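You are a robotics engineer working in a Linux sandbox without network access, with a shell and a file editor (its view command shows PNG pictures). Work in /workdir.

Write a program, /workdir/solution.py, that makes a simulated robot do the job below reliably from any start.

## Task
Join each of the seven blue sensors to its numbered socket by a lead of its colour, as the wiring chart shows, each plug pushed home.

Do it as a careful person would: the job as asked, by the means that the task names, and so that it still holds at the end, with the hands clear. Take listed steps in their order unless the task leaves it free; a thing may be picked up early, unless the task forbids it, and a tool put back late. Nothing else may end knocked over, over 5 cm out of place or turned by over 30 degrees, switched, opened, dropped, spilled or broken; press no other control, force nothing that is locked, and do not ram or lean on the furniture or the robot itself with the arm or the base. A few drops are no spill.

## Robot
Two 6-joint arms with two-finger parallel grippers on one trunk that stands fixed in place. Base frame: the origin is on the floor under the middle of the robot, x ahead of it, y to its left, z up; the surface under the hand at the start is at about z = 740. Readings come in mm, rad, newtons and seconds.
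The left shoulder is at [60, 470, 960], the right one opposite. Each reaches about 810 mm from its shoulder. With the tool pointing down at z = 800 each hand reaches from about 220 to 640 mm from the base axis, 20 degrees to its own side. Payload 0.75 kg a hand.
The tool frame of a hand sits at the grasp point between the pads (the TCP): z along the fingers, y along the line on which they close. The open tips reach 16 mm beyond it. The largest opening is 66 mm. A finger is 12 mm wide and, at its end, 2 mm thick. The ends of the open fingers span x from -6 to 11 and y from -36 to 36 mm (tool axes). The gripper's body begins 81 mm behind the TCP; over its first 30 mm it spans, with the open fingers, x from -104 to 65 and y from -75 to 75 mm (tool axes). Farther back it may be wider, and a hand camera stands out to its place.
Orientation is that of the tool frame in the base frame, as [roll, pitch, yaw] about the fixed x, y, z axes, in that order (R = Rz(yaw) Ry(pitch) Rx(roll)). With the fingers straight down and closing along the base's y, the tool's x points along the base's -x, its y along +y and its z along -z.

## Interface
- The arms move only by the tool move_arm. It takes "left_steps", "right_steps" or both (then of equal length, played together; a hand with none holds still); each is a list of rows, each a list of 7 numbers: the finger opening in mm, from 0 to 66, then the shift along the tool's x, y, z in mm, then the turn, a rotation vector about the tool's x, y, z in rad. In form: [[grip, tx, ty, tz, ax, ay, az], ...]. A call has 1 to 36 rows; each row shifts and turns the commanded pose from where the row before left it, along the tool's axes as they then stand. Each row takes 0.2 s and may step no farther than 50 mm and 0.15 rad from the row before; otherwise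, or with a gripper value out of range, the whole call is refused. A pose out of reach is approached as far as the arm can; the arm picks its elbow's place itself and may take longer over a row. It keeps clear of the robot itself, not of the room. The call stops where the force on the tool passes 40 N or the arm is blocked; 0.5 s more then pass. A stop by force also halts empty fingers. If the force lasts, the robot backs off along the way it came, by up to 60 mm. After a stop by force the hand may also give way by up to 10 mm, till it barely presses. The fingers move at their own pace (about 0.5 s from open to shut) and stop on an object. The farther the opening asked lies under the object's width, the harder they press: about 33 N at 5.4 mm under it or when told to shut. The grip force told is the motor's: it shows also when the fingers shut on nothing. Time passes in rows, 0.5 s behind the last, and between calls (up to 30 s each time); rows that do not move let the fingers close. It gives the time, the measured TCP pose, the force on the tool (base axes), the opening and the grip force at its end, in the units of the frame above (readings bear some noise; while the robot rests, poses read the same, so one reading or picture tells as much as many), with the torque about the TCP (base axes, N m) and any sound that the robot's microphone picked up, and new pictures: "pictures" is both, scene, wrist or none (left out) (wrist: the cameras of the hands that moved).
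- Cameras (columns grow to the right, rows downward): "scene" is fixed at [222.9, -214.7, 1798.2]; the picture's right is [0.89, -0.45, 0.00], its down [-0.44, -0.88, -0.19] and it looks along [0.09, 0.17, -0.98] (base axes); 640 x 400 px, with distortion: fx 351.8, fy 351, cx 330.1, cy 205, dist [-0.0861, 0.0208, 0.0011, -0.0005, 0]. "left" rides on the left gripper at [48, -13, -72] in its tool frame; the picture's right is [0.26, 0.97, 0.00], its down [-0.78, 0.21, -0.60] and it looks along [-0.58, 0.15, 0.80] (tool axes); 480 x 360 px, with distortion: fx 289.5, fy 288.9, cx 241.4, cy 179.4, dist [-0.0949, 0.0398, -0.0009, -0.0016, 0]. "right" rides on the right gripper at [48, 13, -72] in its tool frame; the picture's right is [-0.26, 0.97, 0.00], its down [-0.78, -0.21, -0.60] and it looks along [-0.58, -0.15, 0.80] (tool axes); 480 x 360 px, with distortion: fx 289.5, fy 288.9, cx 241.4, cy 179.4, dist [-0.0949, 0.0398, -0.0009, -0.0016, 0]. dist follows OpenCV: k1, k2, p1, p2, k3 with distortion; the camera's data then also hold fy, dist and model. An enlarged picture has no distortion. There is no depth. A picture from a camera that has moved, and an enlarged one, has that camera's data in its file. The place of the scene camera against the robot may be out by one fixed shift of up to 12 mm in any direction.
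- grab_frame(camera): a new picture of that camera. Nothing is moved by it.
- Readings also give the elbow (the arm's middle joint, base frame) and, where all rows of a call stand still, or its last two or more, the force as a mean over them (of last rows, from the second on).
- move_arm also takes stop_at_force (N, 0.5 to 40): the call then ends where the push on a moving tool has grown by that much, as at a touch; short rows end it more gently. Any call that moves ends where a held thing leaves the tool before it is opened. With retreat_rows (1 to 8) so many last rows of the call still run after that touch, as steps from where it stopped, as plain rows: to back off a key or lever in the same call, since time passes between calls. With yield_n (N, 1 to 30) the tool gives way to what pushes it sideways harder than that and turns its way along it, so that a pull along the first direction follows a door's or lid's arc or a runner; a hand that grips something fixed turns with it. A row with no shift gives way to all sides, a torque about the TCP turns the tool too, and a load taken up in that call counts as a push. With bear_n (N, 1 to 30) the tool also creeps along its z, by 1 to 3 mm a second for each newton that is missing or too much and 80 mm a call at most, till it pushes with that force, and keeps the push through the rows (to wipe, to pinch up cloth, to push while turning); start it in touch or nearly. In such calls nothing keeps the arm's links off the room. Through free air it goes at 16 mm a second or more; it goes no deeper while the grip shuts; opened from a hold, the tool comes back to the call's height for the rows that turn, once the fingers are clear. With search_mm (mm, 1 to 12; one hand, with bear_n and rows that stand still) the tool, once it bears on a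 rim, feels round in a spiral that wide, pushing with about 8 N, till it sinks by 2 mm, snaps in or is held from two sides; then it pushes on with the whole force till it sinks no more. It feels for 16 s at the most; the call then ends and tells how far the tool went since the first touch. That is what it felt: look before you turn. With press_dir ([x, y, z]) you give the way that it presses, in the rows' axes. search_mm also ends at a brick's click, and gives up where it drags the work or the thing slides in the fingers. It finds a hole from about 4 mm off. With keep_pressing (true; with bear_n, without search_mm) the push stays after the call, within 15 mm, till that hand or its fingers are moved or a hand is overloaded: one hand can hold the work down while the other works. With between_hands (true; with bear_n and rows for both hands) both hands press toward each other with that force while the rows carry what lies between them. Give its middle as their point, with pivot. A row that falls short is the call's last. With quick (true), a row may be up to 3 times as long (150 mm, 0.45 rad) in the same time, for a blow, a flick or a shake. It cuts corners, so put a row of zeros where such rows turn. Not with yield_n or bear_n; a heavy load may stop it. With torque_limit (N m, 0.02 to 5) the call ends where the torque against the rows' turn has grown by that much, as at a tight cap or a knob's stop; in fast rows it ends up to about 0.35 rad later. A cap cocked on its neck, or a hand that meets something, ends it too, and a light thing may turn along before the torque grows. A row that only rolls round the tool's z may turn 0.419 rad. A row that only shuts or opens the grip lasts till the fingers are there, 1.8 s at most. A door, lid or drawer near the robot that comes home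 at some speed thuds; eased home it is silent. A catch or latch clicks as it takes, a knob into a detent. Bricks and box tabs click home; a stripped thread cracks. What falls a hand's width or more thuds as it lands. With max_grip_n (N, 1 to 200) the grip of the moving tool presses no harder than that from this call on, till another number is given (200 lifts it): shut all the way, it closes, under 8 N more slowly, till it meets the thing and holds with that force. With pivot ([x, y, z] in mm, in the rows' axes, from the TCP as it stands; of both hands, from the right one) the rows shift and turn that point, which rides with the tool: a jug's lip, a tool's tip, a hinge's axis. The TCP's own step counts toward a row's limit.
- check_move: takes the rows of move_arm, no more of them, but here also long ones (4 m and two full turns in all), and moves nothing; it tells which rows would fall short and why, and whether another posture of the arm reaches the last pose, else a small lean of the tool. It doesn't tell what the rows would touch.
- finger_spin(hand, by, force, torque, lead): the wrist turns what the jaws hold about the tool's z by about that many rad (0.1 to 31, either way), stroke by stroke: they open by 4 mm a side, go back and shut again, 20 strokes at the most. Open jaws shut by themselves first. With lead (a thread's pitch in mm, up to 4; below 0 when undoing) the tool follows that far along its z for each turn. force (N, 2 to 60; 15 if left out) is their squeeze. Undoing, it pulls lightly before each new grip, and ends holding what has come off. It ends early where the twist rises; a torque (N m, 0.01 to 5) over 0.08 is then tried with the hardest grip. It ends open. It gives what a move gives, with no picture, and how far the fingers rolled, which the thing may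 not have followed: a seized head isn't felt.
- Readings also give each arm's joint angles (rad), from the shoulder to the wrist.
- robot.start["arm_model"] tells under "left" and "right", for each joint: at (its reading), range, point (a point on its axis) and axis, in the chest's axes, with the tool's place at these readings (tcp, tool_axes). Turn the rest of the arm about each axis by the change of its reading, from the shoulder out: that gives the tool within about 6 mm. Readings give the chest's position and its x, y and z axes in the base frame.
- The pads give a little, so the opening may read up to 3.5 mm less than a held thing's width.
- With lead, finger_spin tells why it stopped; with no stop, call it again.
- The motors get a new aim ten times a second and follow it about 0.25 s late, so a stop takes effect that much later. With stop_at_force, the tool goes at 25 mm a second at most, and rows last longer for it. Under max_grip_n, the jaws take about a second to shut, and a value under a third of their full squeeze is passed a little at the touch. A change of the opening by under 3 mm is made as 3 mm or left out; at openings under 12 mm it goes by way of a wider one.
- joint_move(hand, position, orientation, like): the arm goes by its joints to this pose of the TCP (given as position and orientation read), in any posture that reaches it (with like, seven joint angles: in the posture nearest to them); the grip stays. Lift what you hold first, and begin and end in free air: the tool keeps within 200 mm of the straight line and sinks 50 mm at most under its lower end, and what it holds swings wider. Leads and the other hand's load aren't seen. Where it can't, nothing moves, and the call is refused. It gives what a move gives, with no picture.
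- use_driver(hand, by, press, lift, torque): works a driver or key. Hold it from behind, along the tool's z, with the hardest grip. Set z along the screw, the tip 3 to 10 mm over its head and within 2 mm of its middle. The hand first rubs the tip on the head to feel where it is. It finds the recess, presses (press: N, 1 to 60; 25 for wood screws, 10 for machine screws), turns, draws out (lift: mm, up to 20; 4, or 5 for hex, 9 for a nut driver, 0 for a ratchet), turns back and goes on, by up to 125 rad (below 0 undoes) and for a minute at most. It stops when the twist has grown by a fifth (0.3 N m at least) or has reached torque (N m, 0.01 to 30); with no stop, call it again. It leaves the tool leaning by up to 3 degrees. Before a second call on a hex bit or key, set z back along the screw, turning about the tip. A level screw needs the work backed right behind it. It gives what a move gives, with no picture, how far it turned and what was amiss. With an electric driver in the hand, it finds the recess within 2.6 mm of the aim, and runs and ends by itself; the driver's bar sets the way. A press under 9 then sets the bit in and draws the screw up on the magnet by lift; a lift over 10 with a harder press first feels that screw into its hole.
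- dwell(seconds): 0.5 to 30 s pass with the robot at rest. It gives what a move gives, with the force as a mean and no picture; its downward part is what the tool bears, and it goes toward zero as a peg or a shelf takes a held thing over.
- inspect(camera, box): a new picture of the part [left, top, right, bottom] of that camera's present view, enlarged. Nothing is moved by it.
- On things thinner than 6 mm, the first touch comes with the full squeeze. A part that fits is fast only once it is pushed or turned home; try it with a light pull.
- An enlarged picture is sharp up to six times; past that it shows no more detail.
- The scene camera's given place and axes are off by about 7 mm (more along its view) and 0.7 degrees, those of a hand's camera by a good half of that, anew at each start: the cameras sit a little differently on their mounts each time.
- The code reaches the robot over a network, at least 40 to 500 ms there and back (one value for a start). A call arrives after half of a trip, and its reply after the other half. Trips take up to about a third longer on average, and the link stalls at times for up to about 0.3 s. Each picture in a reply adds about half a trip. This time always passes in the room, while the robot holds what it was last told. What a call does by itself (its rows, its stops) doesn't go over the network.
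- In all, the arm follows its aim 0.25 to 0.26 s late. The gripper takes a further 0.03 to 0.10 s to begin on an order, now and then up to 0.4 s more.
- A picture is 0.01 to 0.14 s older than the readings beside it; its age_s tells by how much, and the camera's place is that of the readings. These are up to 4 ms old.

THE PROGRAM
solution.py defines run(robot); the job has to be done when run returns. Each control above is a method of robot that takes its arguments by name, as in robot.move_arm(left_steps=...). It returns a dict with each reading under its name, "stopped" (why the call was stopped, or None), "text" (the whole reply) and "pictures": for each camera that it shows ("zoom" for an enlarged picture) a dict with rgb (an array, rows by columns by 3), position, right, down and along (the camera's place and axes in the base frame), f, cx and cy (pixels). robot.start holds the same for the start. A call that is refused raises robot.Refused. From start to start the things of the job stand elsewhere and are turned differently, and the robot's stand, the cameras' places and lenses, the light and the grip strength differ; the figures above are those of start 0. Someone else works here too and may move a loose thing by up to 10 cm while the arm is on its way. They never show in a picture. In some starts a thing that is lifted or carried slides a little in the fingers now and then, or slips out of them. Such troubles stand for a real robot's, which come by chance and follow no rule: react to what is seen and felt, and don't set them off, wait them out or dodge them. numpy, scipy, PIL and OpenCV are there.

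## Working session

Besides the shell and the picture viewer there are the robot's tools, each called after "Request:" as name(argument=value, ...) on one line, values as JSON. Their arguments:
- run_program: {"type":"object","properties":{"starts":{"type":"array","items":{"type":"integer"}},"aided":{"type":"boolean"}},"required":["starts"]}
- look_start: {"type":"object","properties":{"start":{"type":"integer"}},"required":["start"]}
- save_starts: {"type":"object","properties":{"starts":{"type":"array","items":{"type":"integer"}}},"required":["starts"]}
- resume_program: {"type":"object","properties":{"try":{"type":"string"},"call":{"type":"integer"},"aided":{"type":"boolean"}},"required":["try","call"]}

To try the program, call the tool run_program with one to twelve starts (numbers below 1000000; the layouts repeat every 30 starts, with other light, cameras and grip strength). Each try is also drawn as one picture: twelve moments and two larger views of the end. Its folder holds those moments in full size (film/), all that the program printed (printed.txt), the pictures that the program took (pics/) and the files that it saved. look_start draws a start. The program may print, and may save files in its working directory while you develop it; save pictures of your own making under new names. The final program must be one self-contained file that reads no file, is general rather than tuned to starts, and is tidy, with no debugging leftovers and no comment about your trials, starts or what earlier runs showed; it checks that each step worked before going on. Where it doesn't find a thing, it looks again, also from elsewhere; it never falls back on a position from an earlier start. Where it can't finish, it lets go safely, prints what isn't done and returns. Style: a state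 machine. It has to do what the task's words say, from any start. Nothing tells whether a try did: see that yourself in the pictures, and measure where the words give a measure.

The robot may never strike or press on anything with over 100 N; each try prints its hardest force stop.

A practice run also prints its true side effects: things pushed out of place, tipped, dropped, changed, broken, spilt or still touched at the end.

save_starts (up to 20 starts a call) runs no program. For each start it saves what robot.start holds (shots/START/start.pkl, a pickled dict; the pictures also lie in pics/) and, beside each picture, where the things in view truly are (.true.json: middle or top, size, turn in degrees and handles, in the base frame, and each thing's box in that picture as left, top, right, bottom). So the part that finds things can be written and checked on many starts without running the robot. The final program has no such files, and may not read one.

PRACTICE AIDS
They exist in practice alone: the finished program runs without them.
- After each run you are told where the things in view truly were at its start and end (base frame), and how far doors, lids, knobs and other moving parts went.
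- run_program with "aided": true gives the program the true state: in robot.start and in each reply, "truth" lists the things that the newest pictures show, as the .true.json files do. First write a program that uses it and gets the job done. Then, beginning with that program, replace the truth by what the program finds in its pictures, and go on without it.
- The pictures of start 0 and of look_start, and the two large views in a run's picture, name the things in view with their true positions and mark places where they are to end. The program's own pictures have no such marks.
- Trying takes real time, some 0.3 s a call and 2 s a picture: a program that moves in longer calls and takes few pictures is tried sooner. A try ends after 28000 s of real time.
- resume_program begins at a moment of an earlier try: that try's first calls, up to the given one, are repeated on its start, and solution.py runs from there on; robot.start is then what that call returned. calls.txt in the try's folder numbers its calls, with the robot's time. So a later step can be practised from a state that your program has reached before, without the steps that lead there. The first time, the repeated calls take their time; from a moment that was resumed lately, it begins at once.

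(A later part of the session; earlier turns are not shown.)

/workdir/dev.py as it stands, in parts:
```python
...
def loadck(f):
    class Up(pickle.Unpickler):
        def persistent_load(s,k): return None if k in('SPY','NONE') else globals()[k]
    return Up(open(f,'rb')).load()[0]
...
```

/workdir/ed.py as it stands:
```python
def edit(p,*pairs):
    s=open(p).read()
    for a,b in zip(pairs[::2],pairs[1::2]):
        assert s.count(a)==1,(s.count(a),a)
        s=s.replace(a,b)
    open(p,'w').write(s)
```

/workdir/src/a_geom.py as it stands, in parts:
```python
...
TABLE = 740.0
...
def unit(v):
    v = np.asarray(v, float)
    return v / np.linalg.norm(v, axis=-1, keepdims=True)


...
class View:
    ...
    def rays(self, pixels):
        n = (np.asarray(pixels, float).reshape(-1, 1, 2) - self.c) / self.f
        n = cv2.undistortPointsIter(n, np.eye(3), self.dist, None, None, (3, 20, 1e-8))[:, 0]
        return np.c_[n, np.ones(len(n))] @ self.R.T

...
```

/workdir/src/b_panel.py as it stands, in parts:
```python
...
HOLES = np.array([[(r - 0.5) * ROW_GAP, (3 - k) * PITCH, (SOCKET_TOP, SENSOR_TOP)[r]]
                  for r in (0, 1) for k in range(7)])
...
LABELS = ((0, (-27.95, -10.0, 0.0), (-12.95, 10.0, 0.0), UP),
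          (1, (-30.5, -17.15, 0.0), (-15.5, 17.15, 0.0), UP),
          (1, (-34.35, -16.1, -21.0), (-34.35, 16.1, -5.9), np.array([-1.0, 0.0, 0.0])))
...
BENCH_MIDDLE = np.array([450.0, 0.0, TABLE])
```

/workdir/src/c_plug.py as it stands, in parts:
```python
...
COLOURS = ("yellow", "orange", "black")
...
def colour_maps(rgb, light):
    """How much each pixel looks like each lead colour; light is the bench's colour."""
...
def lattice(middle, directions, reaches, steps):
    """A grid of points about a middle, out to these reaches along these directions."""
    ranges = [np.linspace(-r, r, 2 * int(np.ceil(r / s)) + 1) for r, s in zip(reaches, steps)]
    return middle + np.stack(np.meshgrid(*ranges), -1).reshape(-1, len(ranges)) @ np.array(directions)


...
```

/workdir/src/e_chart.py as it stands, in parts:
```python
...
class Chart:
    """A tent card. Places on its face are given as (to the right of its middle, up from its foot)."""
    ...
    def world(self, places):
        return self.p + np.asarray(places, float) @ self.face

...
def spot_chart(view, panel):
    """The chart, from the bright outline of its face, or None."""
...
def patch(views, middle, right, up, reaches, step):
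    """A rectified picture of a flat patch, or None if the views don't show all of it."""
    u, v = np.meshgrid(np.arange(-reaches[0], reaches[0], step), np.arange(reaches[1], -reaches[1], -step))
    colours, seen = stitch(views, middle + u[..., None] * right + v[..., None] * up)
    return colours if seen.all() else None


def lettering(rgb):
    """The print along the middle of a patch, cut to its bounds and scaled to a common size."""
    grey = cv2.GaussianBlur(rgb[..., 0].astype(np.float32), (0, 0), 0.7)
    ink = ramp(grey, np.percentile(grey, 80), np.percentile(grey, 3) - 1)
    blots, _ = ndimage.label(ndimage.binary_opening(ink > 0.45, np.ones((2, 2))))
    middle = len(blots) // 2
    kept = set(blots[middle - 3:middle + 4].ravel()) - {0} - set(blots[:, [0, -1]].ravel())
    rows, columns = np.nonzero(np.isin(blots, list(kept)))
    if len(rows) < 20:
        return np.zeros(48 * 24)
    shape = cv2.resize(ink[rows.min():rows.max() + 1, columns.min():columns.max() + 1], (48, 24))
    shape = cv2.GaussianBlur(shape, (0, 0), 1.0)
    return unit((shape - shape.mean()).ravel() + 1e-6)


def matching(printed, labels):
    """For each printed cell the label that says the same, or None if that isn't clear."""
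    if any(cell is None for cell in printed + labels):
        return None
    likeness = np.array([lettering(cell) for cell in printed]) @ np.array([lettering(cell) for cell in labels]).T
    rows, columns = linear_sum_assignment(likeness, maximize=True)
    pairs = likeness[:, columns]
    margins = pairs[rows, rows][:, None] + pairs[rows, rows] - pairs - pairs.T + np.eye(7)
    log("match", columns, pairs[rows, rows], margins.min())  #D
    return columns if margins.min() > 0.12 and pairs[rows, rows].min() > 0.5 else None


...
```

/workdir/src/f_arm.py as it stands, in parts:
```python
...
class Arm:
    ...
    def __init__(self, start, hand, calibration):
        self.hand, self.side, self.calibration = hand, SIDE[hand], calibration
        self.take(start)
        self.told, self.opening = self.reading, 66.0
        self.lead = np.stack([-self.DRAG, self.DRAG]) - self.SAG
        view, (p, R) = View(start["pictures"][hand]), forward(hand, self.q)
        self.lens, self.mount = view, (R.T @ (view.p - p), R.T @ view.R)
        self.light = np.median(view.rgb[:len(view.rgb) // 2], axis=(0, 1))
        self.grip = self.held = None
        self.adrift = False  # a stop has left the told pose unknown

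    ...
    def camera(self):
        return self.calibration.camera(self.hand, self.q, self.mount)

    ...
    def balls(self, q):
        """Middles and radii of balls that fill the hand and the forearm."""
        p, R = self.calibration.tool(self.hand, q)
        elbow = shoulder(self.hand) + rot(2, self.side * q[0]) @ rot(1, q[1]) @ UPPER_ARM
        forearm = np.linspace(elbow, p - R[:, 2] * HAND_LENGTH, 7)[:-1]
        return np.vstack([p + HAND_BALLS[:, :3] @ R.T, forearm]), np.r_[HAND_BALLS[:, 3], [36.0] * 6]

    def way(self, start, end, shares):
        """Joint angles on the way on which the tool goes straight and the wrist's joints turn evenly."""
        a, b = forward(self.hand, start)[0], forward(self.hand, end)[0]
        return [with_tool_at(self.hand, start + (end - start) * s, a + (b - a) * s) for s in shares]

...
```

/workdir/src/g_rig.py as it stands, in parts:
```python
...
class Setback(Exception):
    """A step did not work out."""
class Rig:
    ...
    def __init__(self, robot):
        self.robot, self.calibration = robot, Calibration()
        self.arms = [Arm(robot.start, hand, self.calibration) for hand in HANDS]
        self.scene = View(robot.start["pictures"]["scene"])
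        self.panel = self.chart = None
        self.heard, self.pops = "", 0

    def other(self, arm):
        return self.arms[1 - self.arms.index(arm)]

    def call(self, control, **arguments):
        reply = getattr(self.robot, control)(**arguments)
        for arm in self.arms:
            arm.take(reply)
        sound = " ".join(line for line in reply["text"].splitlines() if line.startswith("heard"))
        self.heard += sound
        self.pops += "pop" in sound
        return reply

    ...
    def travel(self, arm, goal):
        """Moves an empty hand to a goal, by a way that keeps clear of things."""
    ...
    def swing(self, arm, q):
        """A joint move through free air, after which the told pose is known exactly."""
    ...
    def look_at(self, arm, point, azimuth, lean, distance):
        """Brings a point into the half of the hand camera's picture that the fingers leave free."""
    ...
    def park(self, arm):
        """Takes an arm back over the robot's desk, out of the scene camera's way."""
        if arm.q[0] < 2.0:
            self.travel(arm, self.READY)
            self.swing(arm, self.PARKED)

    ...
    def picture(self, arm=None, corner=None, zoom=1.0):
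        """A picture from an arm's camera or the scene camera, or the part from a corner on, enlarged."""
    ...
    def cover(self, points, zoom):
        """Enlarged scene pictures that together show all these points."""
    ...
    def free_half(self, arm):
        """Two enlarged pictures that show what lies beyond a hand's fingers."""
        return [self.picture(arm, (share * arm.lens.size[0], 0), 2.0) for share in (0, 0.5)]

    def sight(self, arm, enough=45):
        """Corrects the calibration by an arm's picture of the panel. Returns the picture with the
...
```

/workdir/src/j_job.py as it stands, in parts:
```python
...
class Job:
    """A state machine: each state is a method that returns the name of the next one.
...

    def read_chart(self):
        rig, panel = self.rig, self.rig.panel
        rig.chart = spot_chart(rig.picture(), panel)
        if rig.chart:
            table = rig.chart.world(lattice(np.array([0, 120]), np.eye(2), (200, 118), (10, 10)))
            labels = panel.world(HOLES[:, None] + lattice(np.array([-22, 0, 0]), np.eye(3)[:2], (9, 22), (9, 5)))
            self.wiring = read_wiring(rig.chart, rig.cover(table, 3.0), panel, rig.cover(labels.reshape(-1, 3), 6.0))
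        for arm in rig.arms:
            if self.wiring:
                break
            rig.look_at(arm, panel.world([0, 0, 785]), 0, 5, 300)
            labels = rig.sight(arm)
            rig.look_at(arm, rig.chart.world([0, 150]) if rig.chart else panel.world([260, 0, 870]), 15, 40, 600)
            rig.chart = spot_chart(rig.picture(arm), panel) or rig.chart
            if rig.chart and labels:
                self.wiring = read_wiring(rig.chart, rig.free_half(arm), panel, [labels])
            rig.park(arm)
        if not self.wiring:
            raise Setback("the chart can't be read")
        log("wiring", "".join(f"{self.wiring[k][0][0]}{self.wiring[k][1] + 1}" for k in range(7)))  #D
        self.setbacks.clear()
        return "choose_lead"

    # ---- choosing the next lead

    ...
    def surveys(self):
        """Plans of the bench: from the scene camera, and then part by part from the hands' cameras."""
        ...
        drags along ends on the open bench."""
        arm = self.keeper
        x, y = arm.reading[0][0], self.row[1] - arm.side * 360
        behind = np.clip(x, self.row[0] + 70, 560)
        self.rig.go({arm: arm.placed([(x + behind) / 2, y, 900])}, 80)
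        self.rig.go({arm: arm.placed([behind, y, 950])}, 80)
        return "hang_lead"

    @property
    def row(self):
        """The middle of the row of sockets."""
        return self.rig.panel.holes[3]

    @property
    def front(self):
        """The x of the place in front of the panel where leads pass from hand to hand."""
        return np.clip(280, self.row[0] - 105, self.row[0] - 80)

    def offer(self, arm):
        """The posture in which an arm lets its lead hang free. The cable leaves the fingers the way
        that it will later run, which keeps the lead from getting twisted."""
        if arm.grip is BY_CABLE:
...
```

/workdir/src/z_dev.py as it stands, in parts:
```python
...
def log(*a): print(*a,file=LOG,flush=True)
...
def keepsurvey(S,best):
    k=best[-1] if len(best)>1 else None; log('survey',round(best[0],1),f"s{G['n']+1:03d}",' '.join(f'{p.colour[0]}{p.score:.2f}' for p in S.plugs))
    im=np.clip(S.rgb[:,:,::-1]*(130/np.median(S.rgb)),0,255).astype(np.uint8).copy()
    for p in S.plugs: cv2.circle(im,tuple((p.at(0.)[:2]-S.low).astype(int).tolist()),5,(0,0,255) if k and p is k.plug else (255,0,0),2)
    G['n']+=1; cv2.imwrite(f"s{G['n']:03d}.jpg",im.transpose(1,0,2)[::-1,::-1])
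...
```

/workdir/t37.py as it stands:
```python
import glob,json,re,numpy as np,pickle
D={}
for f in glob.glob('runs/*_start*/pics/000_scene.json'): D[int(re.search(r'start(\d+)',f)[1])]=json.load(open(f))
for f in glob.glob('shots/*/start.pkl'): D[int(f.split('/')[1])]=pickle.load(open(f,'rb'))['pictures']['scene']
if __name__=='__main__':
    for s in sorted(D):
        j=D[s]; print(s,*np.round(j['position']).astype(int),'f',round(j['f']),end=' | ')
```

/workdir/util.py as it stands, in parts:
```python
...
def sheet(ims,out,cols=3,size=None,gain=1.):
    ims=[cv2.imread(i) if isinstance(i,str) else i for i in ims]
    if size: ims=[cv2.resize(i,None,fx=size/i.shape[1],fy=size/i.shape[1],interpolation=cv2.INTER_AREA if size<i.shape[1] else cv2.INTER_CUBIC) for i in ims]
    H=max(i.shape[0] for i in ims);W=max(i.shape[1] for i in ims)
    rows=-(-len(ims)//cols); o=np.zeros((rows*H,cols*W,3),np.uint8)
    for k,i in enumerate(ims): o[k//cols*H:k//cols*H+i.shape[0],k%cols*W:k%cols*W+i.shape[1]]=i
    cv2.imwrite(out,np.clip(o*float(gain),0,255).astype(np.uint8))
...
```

```bash
cd /workdir && cat > t38.py <<'E'
from t37 import *
import cv2
from util import sheet
odd=[s for s in sorted(D) if D[s]['along'][2]>-.89 or D[s]['position'][2]<1700]
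print(len(D),len(odd)); ims=[]
for s in odd:
    j=D[s]; print(s,*np.round(j['position']).astype(int),'f',round(j['f']),end=' | ')
    im=j['rgb'][:,:,::-1] if 'rgb' in j else cv2.imread(sorted(glob.glob(f'runs/*_start{s}/pics/000_scene.png'))[-1])
    im=cv2.resize(im,(320,200),interpolation=cv2.INTER_AREA); cv2.putText(im,str(s),(4,16),0,.6,(0,255,0),2); ims.append(im)
sheet(ims,'v/a.png',6)
E
python3 t38.py
```

```text
188 16
37 227 -818 1405 f 423 | 57 357 -663 1508 f 390 | 66 226 -781 1502 f 400 | 87 -48 -807 1770 f 506 | 89 -40 1029 2116 f 506 | 103 292 -776 1459 f 391 | 127 -249 334 1422 f 500 | 1008 221 -833 1379 f 431 | 1011 -52 -812 1762 f 506 | 1025 87 -881 1274 f 471 | 1027 -96 342 1564 f 470 | 1028 -232 509 1416 f 506 | 1030 306 1031 1597 f 506 | 1064 287 -687 1407 f 386 | 1084 224 1423 1734 f 506 | 1090 1 1359 1764 f 506 | 
```

View /workdir/v/a.png

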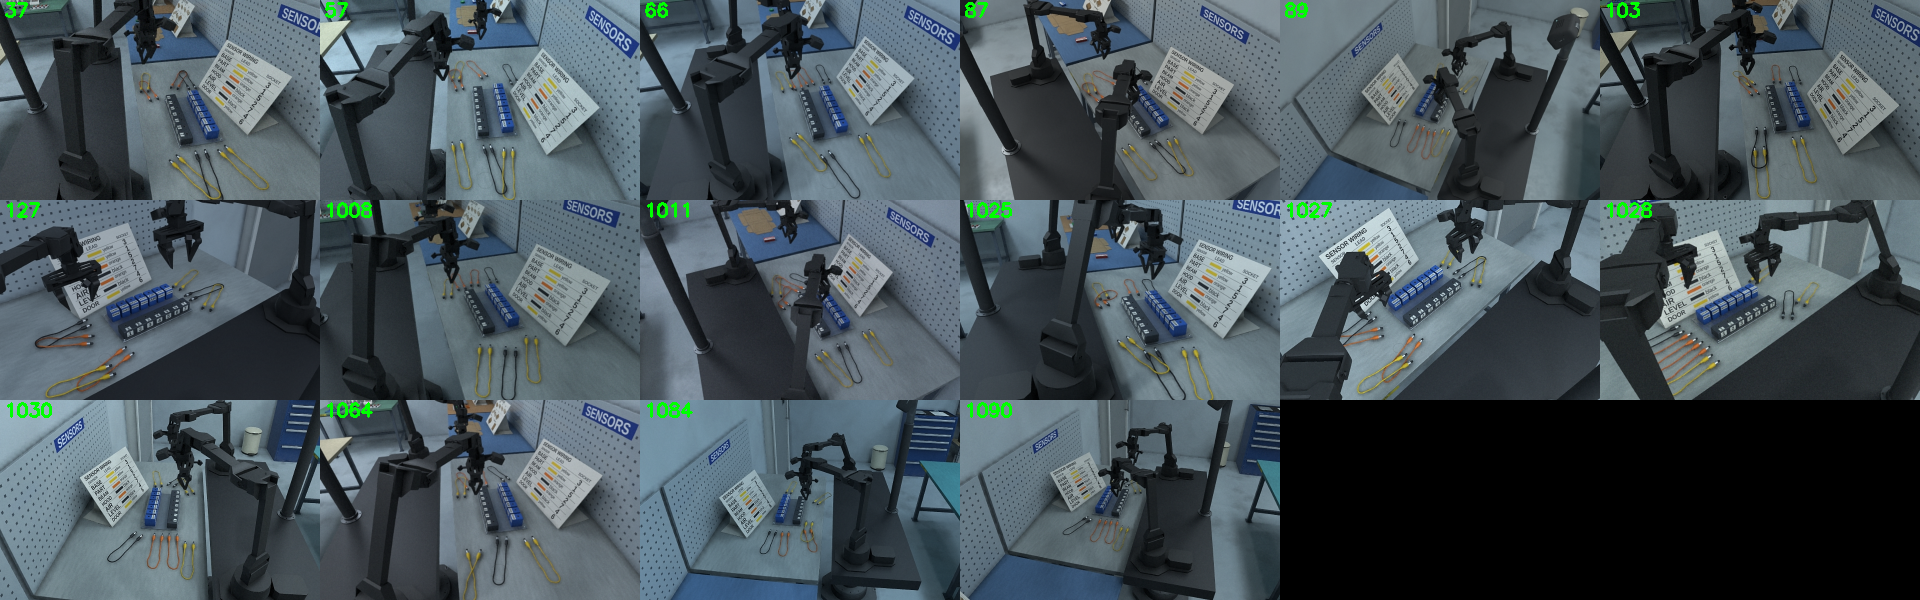

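```bash
cd /workdir && cat > t39.py <<'E'
from dev import *
from t37 import D
job=loadck(sorted(glob.glob('runs/049_start127/c*_find_panel.ck'))[0]); rig=job.rig
pts=np.vstack([lattice(np.array([460,0,TABLE]),np.eye(3)[:2],(240,500),(40,40)),lattice(np.array([720,0,880.]),np.eye(3)[1:],(300,100),(40,40))])
for s in sorted(D):
    c=np.array(D[s]['position']); out=[]
    for arm in rig.arms:
        for w in (2.3,1.6,-1.0,-1.5):
            m,r=arm.balls(np.r_[w,rig.PARKED[1:]]); rays=unit(pts-c); d=m-c
            out.append(((np.linalg.norm(np.cross(d[:,None],rays),axis=2)<r[:,None]+20)&(d@rays.T>0)).any(0).mean())
    if out[0]>0 or out[4]>0: print(s,c.round(),np.round(out,2))
E
python3 t39.py; grep -n "q\[0\]\|PARKED\|READY" src/*.py
```

```text
87 [ -48. -807. 1770.] [0.   0.   0.   0.   0.02 0.09 0.17 0.08]
127 [-249.  334. 1422.] [0.88 0.52 0.   0.   0.   0.   0.   0.  ]
1011 [ -52. -812. 1762.] [0.   0.   0.   0.   0.03 0.09 0.17 0.09]
1027 [ -96.  342. 1564.] [0.03 0.44 0.   0.   0.   0.   0.   0.  ]
1028 [-232.  509. 1416.] [0.72 0.45 0.04 0.05 0.   0.   0.   0.  ]
1090 [   1. 1359. 1764.] [0.   0.01 0.41 0.11 0.   0.   0.   0.  ]
src/a_geom.py:75:    upper = rot(2, s * q[0]) @ rot(1, q[1])
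src/f_arm.py:93:        elbow = shoulder(self.hand) + rot(2, self.side * q[0]) @ rot(1, q[1]) @ UPPER_ARM
src/g_rig.py:12:    READY = np.array([0.45, -0.17, 1.65, 0.0, 1.68, 0.0])
src/g_rig.py:13:    PARKED = np.array([2.3, -0.17, 1.65, 0.0, 1.68, 0.0])
src/g_rig.py:97:        if arm.q[0] > 2.0:
src/g_rig.py:98:            self.swing(arm, self.READY)
src/g_rig.py:141:        if arm.q[0] < 2.0:
src/g_rig.py:142:            self.travel(arm, self.READY)
src/g_rig.py:143:            self.swing(arm, self.PARKED)
src/j_job.py:34:            rig.swing(arm, rig.READY)
src/j_job.py:35:            rig.swing(arm, rig.PARKED)
src/z_dev.py:29:            if a.q[0]<2: dump('x',rig.picture(a))
```

```bash
cd /workdir && python3 - <<'E'
from ed import edit
edit('src/g_rig.py','''    PARKED = np.array([2.3, -0.17, 1.65, 0.0, 1.68, 0.0])
''','','''        self.heard, self.pops = "", 0
''','''        self.heard, self.pops = "", 0
        for arm in self.arms:
            behind, outward = np.r_[2.3, self.READY[1:]], np.r_[-1.0, self.READY[1:]]
            arm.parking = outward if self.hides(arm, behind) > self.hides(arm, outward) + 0.1 else behind

    def hides(self, arm, q):
        """The share of the bench that an arm in a posture would hide from the scene camera."""
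        middles, radii = arm.balls(q)
        rays = unit(lattice(BENCH_MIDDLE, np.eye(3)[:2], (280, 500), (40, 40)) - self.scene.p)
        ways = middles - self.scene.p
        near = np.linalg.norm(np.cross(ways[:, None], rays), axis=2) < radii[:, None] + 20
        return (near & (ways @ rays.T > 0)).any(0).mean()
''','''        if arm.q[0] > 2.0:
''','''        if arm.parked:
''','''        """Takes an arm back over the robot's desk, out of the scene camera's way."""
        if arm.q[0] < 2.0:
            self.travel(arm, self.READY)
            self.swing(arm, self.PARKED)''','''        """Takes an arm out of the way of the other one and of the scene camera."""
        if not arm.parked:
            self.travel(arm, self.READY)
            self.swing(arm, arm.parking)''')
edit('src/f_arm.py','''        self.grip = self.held = None
''','''        self.grip = self.held = self.parking = None
''','''    @property
    def holds(self):''','''    @property
    def parked(self):
        return abs(self.q - self.parking).max() < 0.2

    @property
    def holds(self):''')
edit('src/z_dev.py','if a.q[0]<2:','if not a.parked:')
s=open('src/e_chart.py').read(); a=s.index('def matching(')
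s=s[:a]+'''class Reader:
    """Gathers what pictures show of the chart's rows and of the panel's labels. A cell that is
    hidden in one picture is taken from another."""

    def __init__(self):
        self.names, self.numbers, self.sockets, self.sensors = ([[lettering(None)] for _ in range(7)] for _ in range(4))
        self.colours = [None] * 7

    def add_chart(self, chart, views):
        for k, row in enumerate(Chart.ROWS):
            name, swatch, number = (patch(views, chart.world([np.mean(span), row]), *chart.face, (np.ptp(span) / 2, 14.5), 0.7)
                                    for span in (Chart.NAME, Chart.SWATCH, Chart.NUMBER))
            self.names[k].append(lettering(name))
            self.numbers[k].append(lettering(number))
            if name is not None and swatch is not None:
                maps = colour_maps(swatch, np.percentile(name, 80, axis=(0, 1)))
                shares = {colour: maps[colour].mean(1) for colour in COLOURS}
                colour = max(COLOURS, key=lambda c: shares[c].sum())
                filled, framed = np.sort(shares[colour])[-9] > 0.6, max(shares["black"][:5].min(), shares["black"][-5:].min()) < 0.2
                log(colour, np.sort(shares[colour])[-9], shares["black"][:5].min(), shares["black"][-5:].min())  #D
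                if filled and framed:
                    self.colours[k] = self.colours[k] or colour

    def add_labels(self, panel, views):
        for k, cells in enumerate(self.sockets + self.sensors):
            _, low, high, _ = LABELS[k // 7]
            middle, reaches = panel.world(HOLES[k] + np.add(low, high) / 2), np.subtract(high, low)[1::-1] / 2 - 0.6
            cells.append(lettering(patch(views, middle, -panel.R[:, 1], panel.R[:, 0], reaches, 0.25)))

    @staticmethod
    def matching(printed, labels):
        """For each printed cell the label that says the same, or None if that isn't clear."""
        likeness = np.array([[(np.array(cell) @ np.array(label).T).max() for label in labels] for cell in printed])
        rows, columns = linear_sum_assignment(likeness, maximize=True)
        pairs = likeness[:, columns]
        margins = pairs[rows, rows][:, None] + pairs[rows, rows] - pairs - pairs.T + np.eye(7)
        log("match", columns, pairs[rows, rows], margins.min())  #D
        return columns.tolist() if margins.min() > 0.12 and np.sort(pairs[rows, rows])[1] > 0.5 else None

    def wiring(self):
        """For each sensor its lead's colour and its socket, or None if the pictures don't tell."""
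        sensors, sockets = self.matching(self.names, self.sensors), self.matching(self.numbers, self.sockets)
        return dict(zip(sensors, zip(self.colours, sockets))) if sensors and sockets and all(self.colours) else None
'''
open('src/e_chart.py','w').write(s)
edit('src/e_chart.py','''    """The print along the middle of a patch, cut to its bounds and scaled to a common size."""
''','''    """The print along the middle of a patch, cut to its bounds and scaled to a common size."""
    if rgb is None:
        return np.zeros(48 * 24)
''','''    if len(rows) < 20:
        return np.zeros(48 * 24)''','''    if len(rows) < 20:
        return lettering(None)''')
s=open('src/j_job.py').read(); a=s.index('    def read_chart(self):'); b=s.index('        if not self.wiring:\n            raise Setback("the chart')
s=s[:a]+'''    def read_chart(self):
        rig, panel, reader = self.rig, self.rig.panel, Reader()
        rig.chart = spot_chart(rig.picture(), panel)
        if rig.chart:
            table = rig.chart.world(lattice(np.array([0, 120]), np.eye(2), (200, 118), (10, 10)))
            reader.add_chart(rig.chart, rig.cover(table, 3.0))
        labels = panel.world(HOLES[:, None] + lattice(np.array([-22, 0, 0]), np.eye(3)[:2], (9, 22), (9, 5)))
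        reader.add_labels(panel, rig.cover(labels.reshape(-1, 3), 6.0))
        self.wiring = reader.wiring()
        if G.get("force_hand"): self.wiring, reader, rig.chart = None, Reader(), None  #D
        for arm in rig.arms:
            for aside in () if self.wiring else (-70, 70):
                rig.look_at(arm, panel.world([-20, aside, 785]), 10, 10, 330)
                if rig.sight(arm):
                    reader.add_labels(panel, rig.free_half(arm))
            for height in () if self.wiring else (150, 230):
                rig.look_at(arm, rig.chart.world([0, height]) if rig.chart else panel.world([260, 0, 870]), 15, 40, 600)
                if chart := spot_chart(rig.picture(arm), panel):
                    rig.chart = rig.chart or chart
                    reader.add_chart(chart, rig.free_half(arm))
            self.wiring = reader.wiring()
            if G.get("force_hand"): log("HAND", self.wiring); self.wiring, reader = self.wiring if arm.side > 0 else None, Reader()  #D
            rig.park(arm)
'''+s[b:]
open('src/j_job.py','w').write(s)
edit('src/j_job.py','rig.swing(arm, rig.PARKED)','rig.swing(arm, arm.parking)')
E
grep -n "BENCH_MIDDLE" src/*.py | head -3; cat > src/zz_x.py <<'E'
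G["force_hand"]=True
def _cl(self):
    rig=self.rig
    for S in self.surveys():
        keepsurvey(S,(0,))
    return None
Job.choose_lead=_cl
E
./mk 0
```

```text
src/b_panel.py:217:        return B @ (p - BENCH_MIDDLE) + BENCH_MIDDLE + base[:3], B @ R
src/b_panel.py:223:        q = inverse(hand, B.T @ (p - base[:3] - BENCH_MIDDLE) + BENCH_MIDDLE, B.T @ R, bend)
src/b_panel.py:245:BENCH_MIDDLE = np.array([450.0, 0.0, TABLE])
2071 solution.py
```

Request:
run_program(starts=[1028,1084,1025,1090])

```text
start 1028: the program ran to its end; ended at 641 s after 705 calls; force stops 0; side effects: none; picture: runs/055_start1028/film.png
truly, at the start (base frame, mm): yellow sensor lead middle [319.0, 356.0, 743.0]; yellow plug middle [304.0, 241.0, 747.0], turned 1.0 degrees; yellow plug middle [344.0, 242.0, 747.0], turned -177.0 degrees; yellow sensor lead middle [360.0, -368.0, 743.0]; yellow plug middle [305.0, -265.0, 747.0], turned -163.0 degrees; yellow plug middle [343.0, -253.0, 747.0], turned 19.0 degrees; orange sensor lead middle [389.0, 342.0, 743.0]; orange plug middle [382.0, 226.0, 747.0], turned 5.0 degrees; orange plug middle [422.0, 231.0, 747.0], turned -173.0 degrees; black sensor lead middle [378.0, -231.0, 743.0]; black plug middle [290.0, -155.0, 747.0], turned -141.0 degrees; black plug middle [321.0, -130.0, 747.0], turned 40.0 degrees; orange sensor lead middle [475.0, 351.0, 743.0]; orange plug middle [455.0, 237.0, 747.0], turned -1.0 degrees; orange plug middle [495.0, 237.0, 747.0], turned -179.0 degrees; black sensor lead middle [562.0, 363.0, 743.0]
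truly, at the end (base frame, mm): yellow sensor lead middle [319.0, 356.0, 743.0]; yellow plug middle [304.0, 241.0, 747.0], turned 1.0 degrees; yellow plug middle [344.0, 242.0, 747.0], turned -177.0 degrees; yellow sensor lead middle [360.0, -368.0, 743.0]; yellow plug middle [305.0, -265.0, 747.0], turned -163.0 degrees; yellow plug middle [343.0, -253.0, 747.0], turned 19.0 degrees; orange sensor lead middle [389.0, 342.0, 743.0]; orange plug middle [382.0, 226.0, 747.0], turned 5.0 degrees; orange plug middle [422.0, 231.0, 747.0], turned -173.0 degrees; black sensor lead middle [378.0, -231.0, 743.0]; black plug middle [290.0, -155.0, 747.0], turned -141.0 degrees; black plug middle [321.0, -130.0, 747.0], turned 40.0 degrees; orange sensor lead middle [475.0, 351.0, 743.0]; orange plug middle [455.0, 237.0, 747.0], turned -1.0 degrees; orange plug middle [495.0, 237.0, 747.0], turned -179.0 degrees; black sensor lead middle [562.0, 363.0, 743.0]
read_chart: the chart can't be read
read_chart: the chart can't be read
read_chart: the chart can't be read
read_chart: the chart can't be read
read_chart: the chart can't be read
read_chart: the chart can't be read
read_chart: the chart can't be read
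read_chart: the chart can't be read
read_chart: the chart can't be read
read_chart: the chart can't be read
read_chart: the chart can't be read
read_chart: the chart can't be read
read_chart: the chart can't be read
read_chart: the chart can't be read
Not done: the leads of the sensors [1, 2, 3, 4, 5, 6, 7] from the left
done [] t641#705 514

start 1084: the program ran to its end; ended at 219 s after 107 calls; force stops 0; side effects: none; picture: runs/055_start1084/film.png
truly, at the start (base frame, mm): yellow sensor lead middle [332.0, 199.0, 745.0]; yellow plug middle [311.0, 88.0, 747.0], turned -3.0 degrees; yellow plug middle [351.0, 86.0, 747.0], turned 177.0 degrees; yellow sensor lead middle [243.0, -283.0, 741.0]; yellow plug middle [282.0, -173.0, 747.0], turned -30.0 degrees; yellow plug middle [316.0, -194.0, 747.0], turned -31.0 degrees; orange sensor lead middle [300.0, 277.0, 743.0]; orange plug middle [313.0, 162.0, 747.0], turned 12.0 degrees; orange plug middle [352.0, 173.0, 747.0], turned 15.0 degrees; black sensor lead middle [387.0, -450.0, 743.0]; black plug middle [361.0, -337.0, 747.0], turned -178.0 degrees; black plug middle [401.0, -335.0, 747.0], turned 4.0 degrees; orange sensor lead middle [460.0, 327.0, 743.0]; orange plug middle [449.0, 212.0, 747.0], turned 4.0 degrees; orange plug middle [489.0, 215.0, 747.0], turned -175.0 degrees; black sensor lead middle [561.0, 323.0, 743.0]
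truly, at the end (base frame, mm): yellow sensor lead middle [332.0, 199.0, 745.0]; yellow plug middle [311.0, 88.0, 747.0], turned -3.0 degrees; yellow plug middle [351.0, 86.0, 747.0], turned 177.0 degrees; yellow sensor lead middle [243.0, -283.0, 741.0]; yellow plug middle [282.0, -173.0, 747.0], turned -30.0 degrees; yellow plug middle [316.0, -194.0, 747.0], turned -31.0 degrees; orange sensor lead middle [300.0, 277.0, 743.0]; orange plug middle [313.0, 162.0, 747.0], turned 12.0 degrees; orange plug middle [352.0, 173.0, 747.0], turned 15.0 degrees; black sensor lead middle [387.0, -450.0, 743.0]; black plug middle [361.0, -337.0, 747.0], turned -178.0 degrees; black plug middle [401.0, -335.0, 747.0], turned 4.0 degrees; orange sensor lead middle [460.0, 327.0, 743.0]; orange plug middle [449.0, 212.0, 747.0], turned 4.0 degrees; orange plug middle [489.0, 215.0, 747.0], turned -175.0 degrees; black sensor lead middle [561.0, 323.0, 743.0]
done [] t219#107 207

start 1025: the program ran to its end; ended at 663 s after 677 calls; force stops 0; side effects: none; picture: runs/055_start1025/film.png
truly, at the start (base frame, mm): yellow sensor lead middle [268.0, 257.0, 743.0]; yellow plug middle [252.0, 142.0, 747.0], turned -9.0 degrees; yellow plug middle [292.0, 143.0, 747.0], turned -165.0 degrees; yellow sensor lead middle [319.0, -331.0, 745.0]; yellow plug middle [257.0, -232.0, 747.0], turned -161.0 degrees; yellow plug middle [295.0, -219.0, 747.0], turned 19.0 degrees; orange sensor lead middle [288.0, 154.0, 747.0]; orange plug middle [233.0, 62.0, 747.0], turned 18.0 degrees; orange plug middle [271.0, 75.0, 747.0], turned -161.0 degrees; black sensor lead middle [345.0, -428.0, 743.0]; black plug middle [322.0, -314.0, 747.0], turned -179.0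 degrees; black plug middle [362.0, -312.0, 747.0], turned 4.0 degrees; orange sensor lead middle [441.0, 249.0, 743.0]; orange plug middle [407.0, 138.0, 747.0], turned -8.0 degrees; orange plug middle [447.0, 133.0, 747.0], turned 174.0 degrees; black sensor lead middle [538.0, 224.0, 743.0]
truly, at the end (base frame, mm): yellow sensor lead middle [268.0, 257.0, 743.0]; yellow plug middle [252.0, 142.0, 747.0], turned -9.0 degrees; yellow plug middle [292.0, 143.0, 747.0], turned -165.0 degrees; yellow sensor lead middle [319.0, -331.0, 745.0]; yellow plug middle [257.0, -232.0, 747.0], turned -161.0 degrees; yellow plug middle [295.0, -219.0, 747.0], turned 19.0 degrees; orange sensor lead middle [288.0, 154.0, 747.0]; orange plug middle [233.0, 62.0, 747.0], turned 18.0 degrees; orange plug middle [271.0, 75.0, 747.0], turned -161.0 degrees; black sensor lead middle [345.0, -428.0, 743.0]; black plug middle [322.0, -314.0, 747.0], turned -179.0 degrees; black plug middle [362.0, -312.0, 747.0], turned 4.0 degrees; orange sensor lead middle [441.0, 249.0, 743.0]; orange plug middle [407.0, 138.0, 747.0], turned -8.0 degrees; orange plug middle [447.0, 133.0, 747.0], turned 174.0 degrees; black sensor lead middle [538.0, 224.0, 743.0]
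read_chart: the chart can't be read
read_chart: the chart can't be read
read_chart: the chart can't be read
read_chart: the chart can't be read
read_chart: the chart can't be read
read_chart: the chart can't be read
read_chart: the chart can't be read
read_chart: the chart can't be read
read_chart: the chart can't be read
read_chart: the chart can't be read
read_chart: the chart can't be read
read_chart: the chart can't be read
read_chart: the chart can't be read
read_chart: the chart can't be read
Not done: the leads of the sensors [1, 2, 3, 4, 5, 6, 7] from the left
done [] t663#677 513

start 1090: the program ran to its end; ended at 430 s after 317 calls; force stops 0; side effects: none; picture: runs/055_start1090/film.png
truly, at the start (base frame, mm): yellow sensor lead middle [276.0, 285.0, 743.0]; yellow plug middle [252.0, 171.0, 747.0], turned -3.0 degrees; yellow plug middle [293.0, 170.0, 747.0], turned 179.0 degrees; yellow sensor lead middle [319.0, -397.0, 743.0]; yellow plug middle [257.0, -297.0, 747.0], turned -160.0 degrees; yellow plug middle [294.0, -283.0, 747.0], turned 23.0 degrees; orange sensor lead middle [344.0, 238.0, 743.0]; orange plug middle [332.0, 122.0, 747.0], turned 3.0 degrees; orange plug middle [372.0, 125.0, 747.0], turned -175.0 degrees; black sensor lead middle [340.0, -477.0, 745.0]; black plug middle [375.0, -368.0, 747.0], turned 154.0 degrees; black plug middle [415.0, -385.0, 747.0], turned 150.0 degrees; orange sensor lead middle [429.0, 243.0, 743.0]; orange plug middle [407.0, 129.0, 747.0], turned -2.0 degrees; orange plug middle [447.0, 129.0, 747.0], turned 180.0 degrees; black sensor lead middle [588.0, 234.0, 743.0]
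truly, at the end (base frame, mm): yellow sensor lead middle [276.0, 285.0, 743.0]; yellow plug middle [252.0, 171.0, 747.0], turned -3.0 degrees; yellow plug middle [293.0, 170.0, 747.0], turned 179.0 degrees; yellow sensor lead middle [319.0, -397.0, 743.0]; yellow plug middle [257.0, -297.0, 747.0], turned -160.0 degrees; yellow plug middle [294.0, -283.0, 747.0], turned 23.0 degrees; orange sensor lead middle [344.0, 238.0, 743.0]; orange plug middle [332.0, 122.0, 747.0], turned 3.0 degrees; orange plug middle [372.0, 125.0, 747.0], turned -175.0 degrees; black sensor lead middle [340.0, -477.0, 745.0]; black plug middle [375.0, -368.0, 747.0], turned 154.0 degrees; black plug middle [415.0, -385.0, 747.0], turned 150.0 degrees; orange sensor lead middle [429.0, 243.0, 743.0]; orange plug middle [407.0, 129.0, 747.0], turned -2.0 degrees; orange plug middle [447.0, 129.0, 747.0], turned 180.0 degrees; black sensor lead middle [588.0, 234.0, 743.0]
read_chart: the chart can't be read
read_chart: the chart can't be read
read_chart: the chart can't be read
read_chart: the chart can't be read
read_chart: the chart can't be read
done [] t430#317 366
```

```bash
cd /workdir && for s in 1028 1084 1025 1090; do echo "-- $s"; awk '/== read_chart/{n++} n==1' runs/055_start$s/log.txt | grep -v '^   p\|^yellow\|^orange\|^black' | cut -c1-120 | sed 's/^sight \(.\)[a-z]* \([0-9]*\).*/S\1\2/; s/^HAND.*None/NONE/; s/^HAND {.*/OK/' | tr '\n' ';' | cut -c1-1100; echo; done; awk '/== read_chart/{n++} n==1' runs/055_start1028/log.txt | grep '^yellow\|^orange\|^black' | awk '{printf "%s %.1f %.1f %.1f; ",substr($1,1,1),$2,$3,$4}'; grep -h survey runs/055_start1084/log.txt runs/055_start1090/log.txt
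```

```text
-- 1028
== read_chart t63#32;chart [608.2 72.4 0.04] 0.784816324710846;match [6 1 2 3 4 5 0] [0.00 0.00 0.00 0.00 0.00 0.32 0.14] 0.0;match [2 0 4 1 6 3 5] [0.99 1.00 0.99 0.98 0.99 0.97 0.98] 0.5709550307974027;Sl457;Sl464;chart [604.6 69.0 0.05] 0.6334897875785828;chart [612.9 72.0 0.03] 0.610710084438324;match [0 1 6 3 4 5 2] [0.98 0.98 0.26 0.97 0.99 0.92 0.00] 0.21149103528389768;match [2 0 4 1 6 3 5] [0.99 0.99 0.99 0.99 0.96 0.00 0.00] 0.0;NONE;Sr360;Sr359;chart [603.4 68.6 0.06] 0.6006767749786377;chart [604.9 67.5 0.06] 0.6236365437507629;match [0 1 2 3 4 5 6] [0.95 0.93 0.95 0.93 0.17 0.86 0.00] 0.1652687078523496;match [2 0 4 1 6 3 5] [0.94 0.99 0.95 0.95 0.99 0.96 0.90] 0.4226430779887109;NONE;SETBACK the chart can't be read | l [220.0 729.0 1087.0] 7.3 r [-146.0 -237.0 1084.0] 7.3;== recover t104#80;

-- 1084
== read_chart t64#32;chart [671.3 61.6 -0.23] 0.9227569699287415;match [0 1 2 3 4 5 6] [0.97 0.97 0.96 0.95 0.99 0.94 0.90] 0.6426268381063749;match [2 0 4 1 6 3 5] [0.99 0.98 0.99 0.98 0.98 0.99 0.98] 0.538581886933186;Sl392;Sl446;chart [671.1 63.8 -0.23] 0.7390986084938049;chart [671.6 65.0 -0.24] 0.625;match [0 1 2 3 4 5 6] [0.96 0.12 0.25 0.96 0.99 0.91 0.94] 0.20752256456807647;match [2 0 4 1 6 3 5] [0.98 0.98 0.95 0.96 0.99 0.99 0.00] 0.33029719706278793;NONE;Sr436;Sr433;chart [674.6 63.1 -0.22] 0.7548767924308777;chart [673.1 59.0 -0.20] 0.6356900334358215;match [0 1 2 3 4 5 6] [0.98 0.96 0.97 0.96 0.98 0.94 0.96] 0.6215711800399359;match [2 0 4 1 6 3 5] [0.99 1.00 0.99 0.99 0.99 1.00 0.99] 0.44091354716904274;OK;wiring y3y1o5b2o7b4y6;== choose_lead t104#73;survey 0 s001 y0.88 y0.86 y0.76 b0.74 o0.72 o0.72 o0.69 y0.69 o0.68 y0.67 b0.67 y0.64 b0.63 b0.60 b0.56 b0.48 b0.47 b0.4;survey 0 s002 o0.93 o0.93 y0.88 y0.87 b0.40 b0.40 b0.40 b0.37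;survey 0 s003 o0.94 o0.92 y0.90 y0.88 b0.62 o0.59 b0.53 b0.51 b0.35 b0.34;survey 0 s004 o0.89 o0.85 b0.82 b0.55 b0.50 b0.42 b0.37 b0.34;survey

-- 1025
== read_chart t66#32;chart [623.1 -111.7 0.06] 0.967217743396759;match [0 1 2 3 4 5 6] [0.99 1.00 0.99 0.98 0.99 0.99 0.99] 0.6638835328458019;match [2 0 4 1 6 3 5] [0.97 0.99 0.99 0.96 0.99 0.99 0.99] 0.5087747138405598;Sl260;Sl291;chart [625.2 -116.6 0.05] 0.5670259594917297;chart [624.9 -118.1 0.06] 0.6026403903961182;match [3 1 0 2 4 5 6] [0.00 0.14 0.16 0.12 0.98 0.85 0.90] 0.04232497777270382;match [2 0 4 1 6 3 5] [0.99 0.99 0.99 1.00 1.00 1.00 0.98] 0.5563896769355772;NONE;Sr432;Sr445;chart [618.3 -117.7 0.07] 0.5750444531440735;chart [625.2 -115.1 0.06] 0.6036980152130127;match [0 1 2 3 4 5 6] [0.99 0.98 0.95 0.93 0.77 0.79 0.00] 0.3125403356820984;match [2 0 4 1 6 3 5] [0.98 0.99 0.98 0.98 1.00 0.91 0.76] 0.2617902717709909;NONE;SETBACK the chart can't be read | l [-133.0 237.0 1087.0] 8.0 r [-129.0 -250.0 1084.0] 8.2;== recover t107#78;

-- 1090
== read_chart t66#32;chart [613.8 -133.5 -0.33] 0.8628849983215332;match [0 1 2 3 4 5 6] [0.98 0.98 0.93 0.96 0.99 0.94 0.95] 0.7136250481103381;match [2 0 4 1 6 3 5] [0.99 0.99 0.99 0.99 0.99 0.99 0.99] 0.5543463426572626;Sl434;Sl444;chart [609.3 -132.0 -0.32] 0.6449382901191711;chart [615.6 -133.5 -0.33] 0.6146158576011658;match [1 0 2 3 4 5 6] [0.28 0.14 0.06 0.95 0.99 0.93 0.95] 0.01749221976356058;match [2 0 4 1 6 3 5] [0.98 0.99 0.99 0.91 0.97 0.00 0.00] 0.0;NONE;Sr417;Sr438;chart [615.6 -133.5 -0.31] 0.5771952271461487;chart [613.6 -133.1 -0.31] 0.6041666865348816;match [0 1 2 3 4 5 6] [0.99 0.97 0.96 0.97 0.99 0.97 0.95] 0.6153900019116934;match [2 0 4 1 6 3 5] [0.99 0.99 0.99 0.99 1.00 1.00 0.00] 0.21023064637514044;NONE;SETBACK the chart can't be read | l [-149.0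 233.0 1086.0] 7.6 r [-135.0 -251.0 1087.0] 7.6;== recover t108#74;

y 1.0 0.0 0.0; y 1.0 0.0 0.0; o 1.0 0.0 0.0; b 1.0 0.0 0.0; o 1.0 0.0 0.0; b 1.0 0.0 0.0; y 1.0 0.0 0.0; y 1.0 0.0 0.0; y 1.0 0.0 0.0; o 1.0 0.0 0.0; b 1.0 0.0 0.0; o 1.0 0.0 0.0; b 1.0 0.0 0.0; y 1.0 0.0 0.0; y 1.0 0.0 0.0; o 1.0 0.0 0.0; b 1.0 0.0 0.0; o 1.0 0.0 0.0; b 0.8 0.8 0.0; y 1.0 0.0 0.0; o 1.0 0.0 0.0; b 1.0 0.0 0.0; o 1.0 0.0 0.0; b 1.0 0.0 0.0; y 1.0 0.0 0.0; y 1.0 0.0 0.0; o 1.0 0.0 0.0; b 1.0 0.0 0.0; survey 0 s001 y0.88 y0.86 y0.76 b0.74 o0.72 o0.72 o0.69 y0.69 o0.68 y0.67 b0.67 y0.64 b0.63 b0.60 b0.56 b0.48 b0.47 b0.44 b0.43 b0.42 b0.40 b0.39 b0.38 b0.37
survey 0 s002 o0.93 o0.93 y0.88 y0.87 b0.40 b0.40 b0.40 b0.37
survey 0 s003 o0.94 o0.92 y0.90 y0.88 b0.62 o0.59 b0.53 b0.51 b0.35 b0.34
survey 0 s004 o0.89 o0.85 b0.82 b0.55 b0.50 b0.42 b0.37 b0.34
survey 0 s005 o0.91 b0.87 b0.86 b0.47 b0.43
survey 0 s006 y0.91 y0.89 b0.56 b0.48 b0.48 b0.44 b0.37 b0.34
survey 0 s007 y0.91 b0.87 b0.86 b0.55 b0.54 b0.48 b0.34
survey 0 s008 b0.88 y0.87 b0.84 y0.56 b0.48 b0.37
survey 0 s009 y0.89 y0.86 b0.51 b0.33
survey 0 s006 b0.92 b0.89 b0.82 y0.79 y0.76 o0.75 b0.75 o0.72 o0.71 o0.70 y0.62 y0.58 b0.58 y0.57 b0.54 y0.53 b0.40 b0.39 b0.36
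survey 0 s007 y0.96 y0.91 o0.88 b0.55 b0.51 b0.35
survey 0 s008 y0.94 o0.92 o0.92 o0.87 o0.85 b0.39 b0.33
survey 0 s009 o0.92 o0.87 b0.86 b0.82 b0.57 b0.57 b0.57 b0.52 b0.49 b0.40 b0.33
survey 0 s010 b0.87 b0.86 b0.42 b0.36
survey 0 s011 y0.95 y0.86 b0.50 b0.41 b0.39
survey 0 s012 b0.84 b0.83
survey 0 s013 y0.91 y0.89 b0.87 b0.57 b0.44 b0.35 b0.34
survey 0 s014 y0.89 b0.62 o0.53 b0.43
```

```bash
cd /workdir && ls && ls src && wc -l src/*.py && cat mk && cat src/zz_x.py
```

```text
__pycache__
dev.py
ed.py
k1.py
k2.py
lg
mk
o1.txt
o_new.txt
o_old.txt
old
pics
pk
plot.py
runs
shots
show.py
sm
sm2
solution.py
src
start0
sv.py
sv_old.pk
t10.py
t11.py
t12.py
t13.py
t14.py
t15.py
t16.py
t17.py
t18.py
t19.py
t20.py
t21.py
t22.py
t23.py
t3.py
t30.py
t31.py
t32.py
t33.py
t34.py
t35.py
t36.py
t37.py
t38.py
t39.py
t4.py
t5.py
t6.py
t7.py
t8.py
t9.py
util.py
v
a_geom.py
b_panel.py
c_plug.py
d_survey.py
e_chart.py
f_arm.py
g_rig.py
h_pick.py
i_hole.py
j_job.py
z_dev.py
zz_x.py
   162 src/a_geom.py
   245 src/b_panel.py
   192 src/c_plug.py
   125 src/d_survey.py
   114 src/e_chart.py
   133 src/f_arm.py
   302 src/g_rig.py
    61 src/h_pick.py
   197 src/i_hole.py
   469 src/j_job.py
    62 src/z_dev.py
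     7 src/zz_x.py
  2069 total
#!/bin/bash
# mk [0|1] [RUN CALL]: dev build; mk final: clean build
if [ "$1" = final ]; then cat src/[a-w]_*.py | grep -v '  #D$' > solution.py; else
R=""; if [ -n "$2" ]; then f=$(ls runs/$2*/c$(printf %04d $3)_*.ck | tail -1); echo $f; R=$(base64 -w0 $f); fi
(cat src/[a-z]_*.py src/zz_*.py 2>/dev/null; echo "FULL=${1:-1}"; echo "RESUME='$R'") > solution.py; fi
python3 -m py_compile solution.py && wc -l solution.py
G["force_hand"]=True
def _cl(self):
    rig=self.rig
    for S in self.surveys():
        keepsurvey(S,(0,))
    return None
Job.choose_lead=_cl
```

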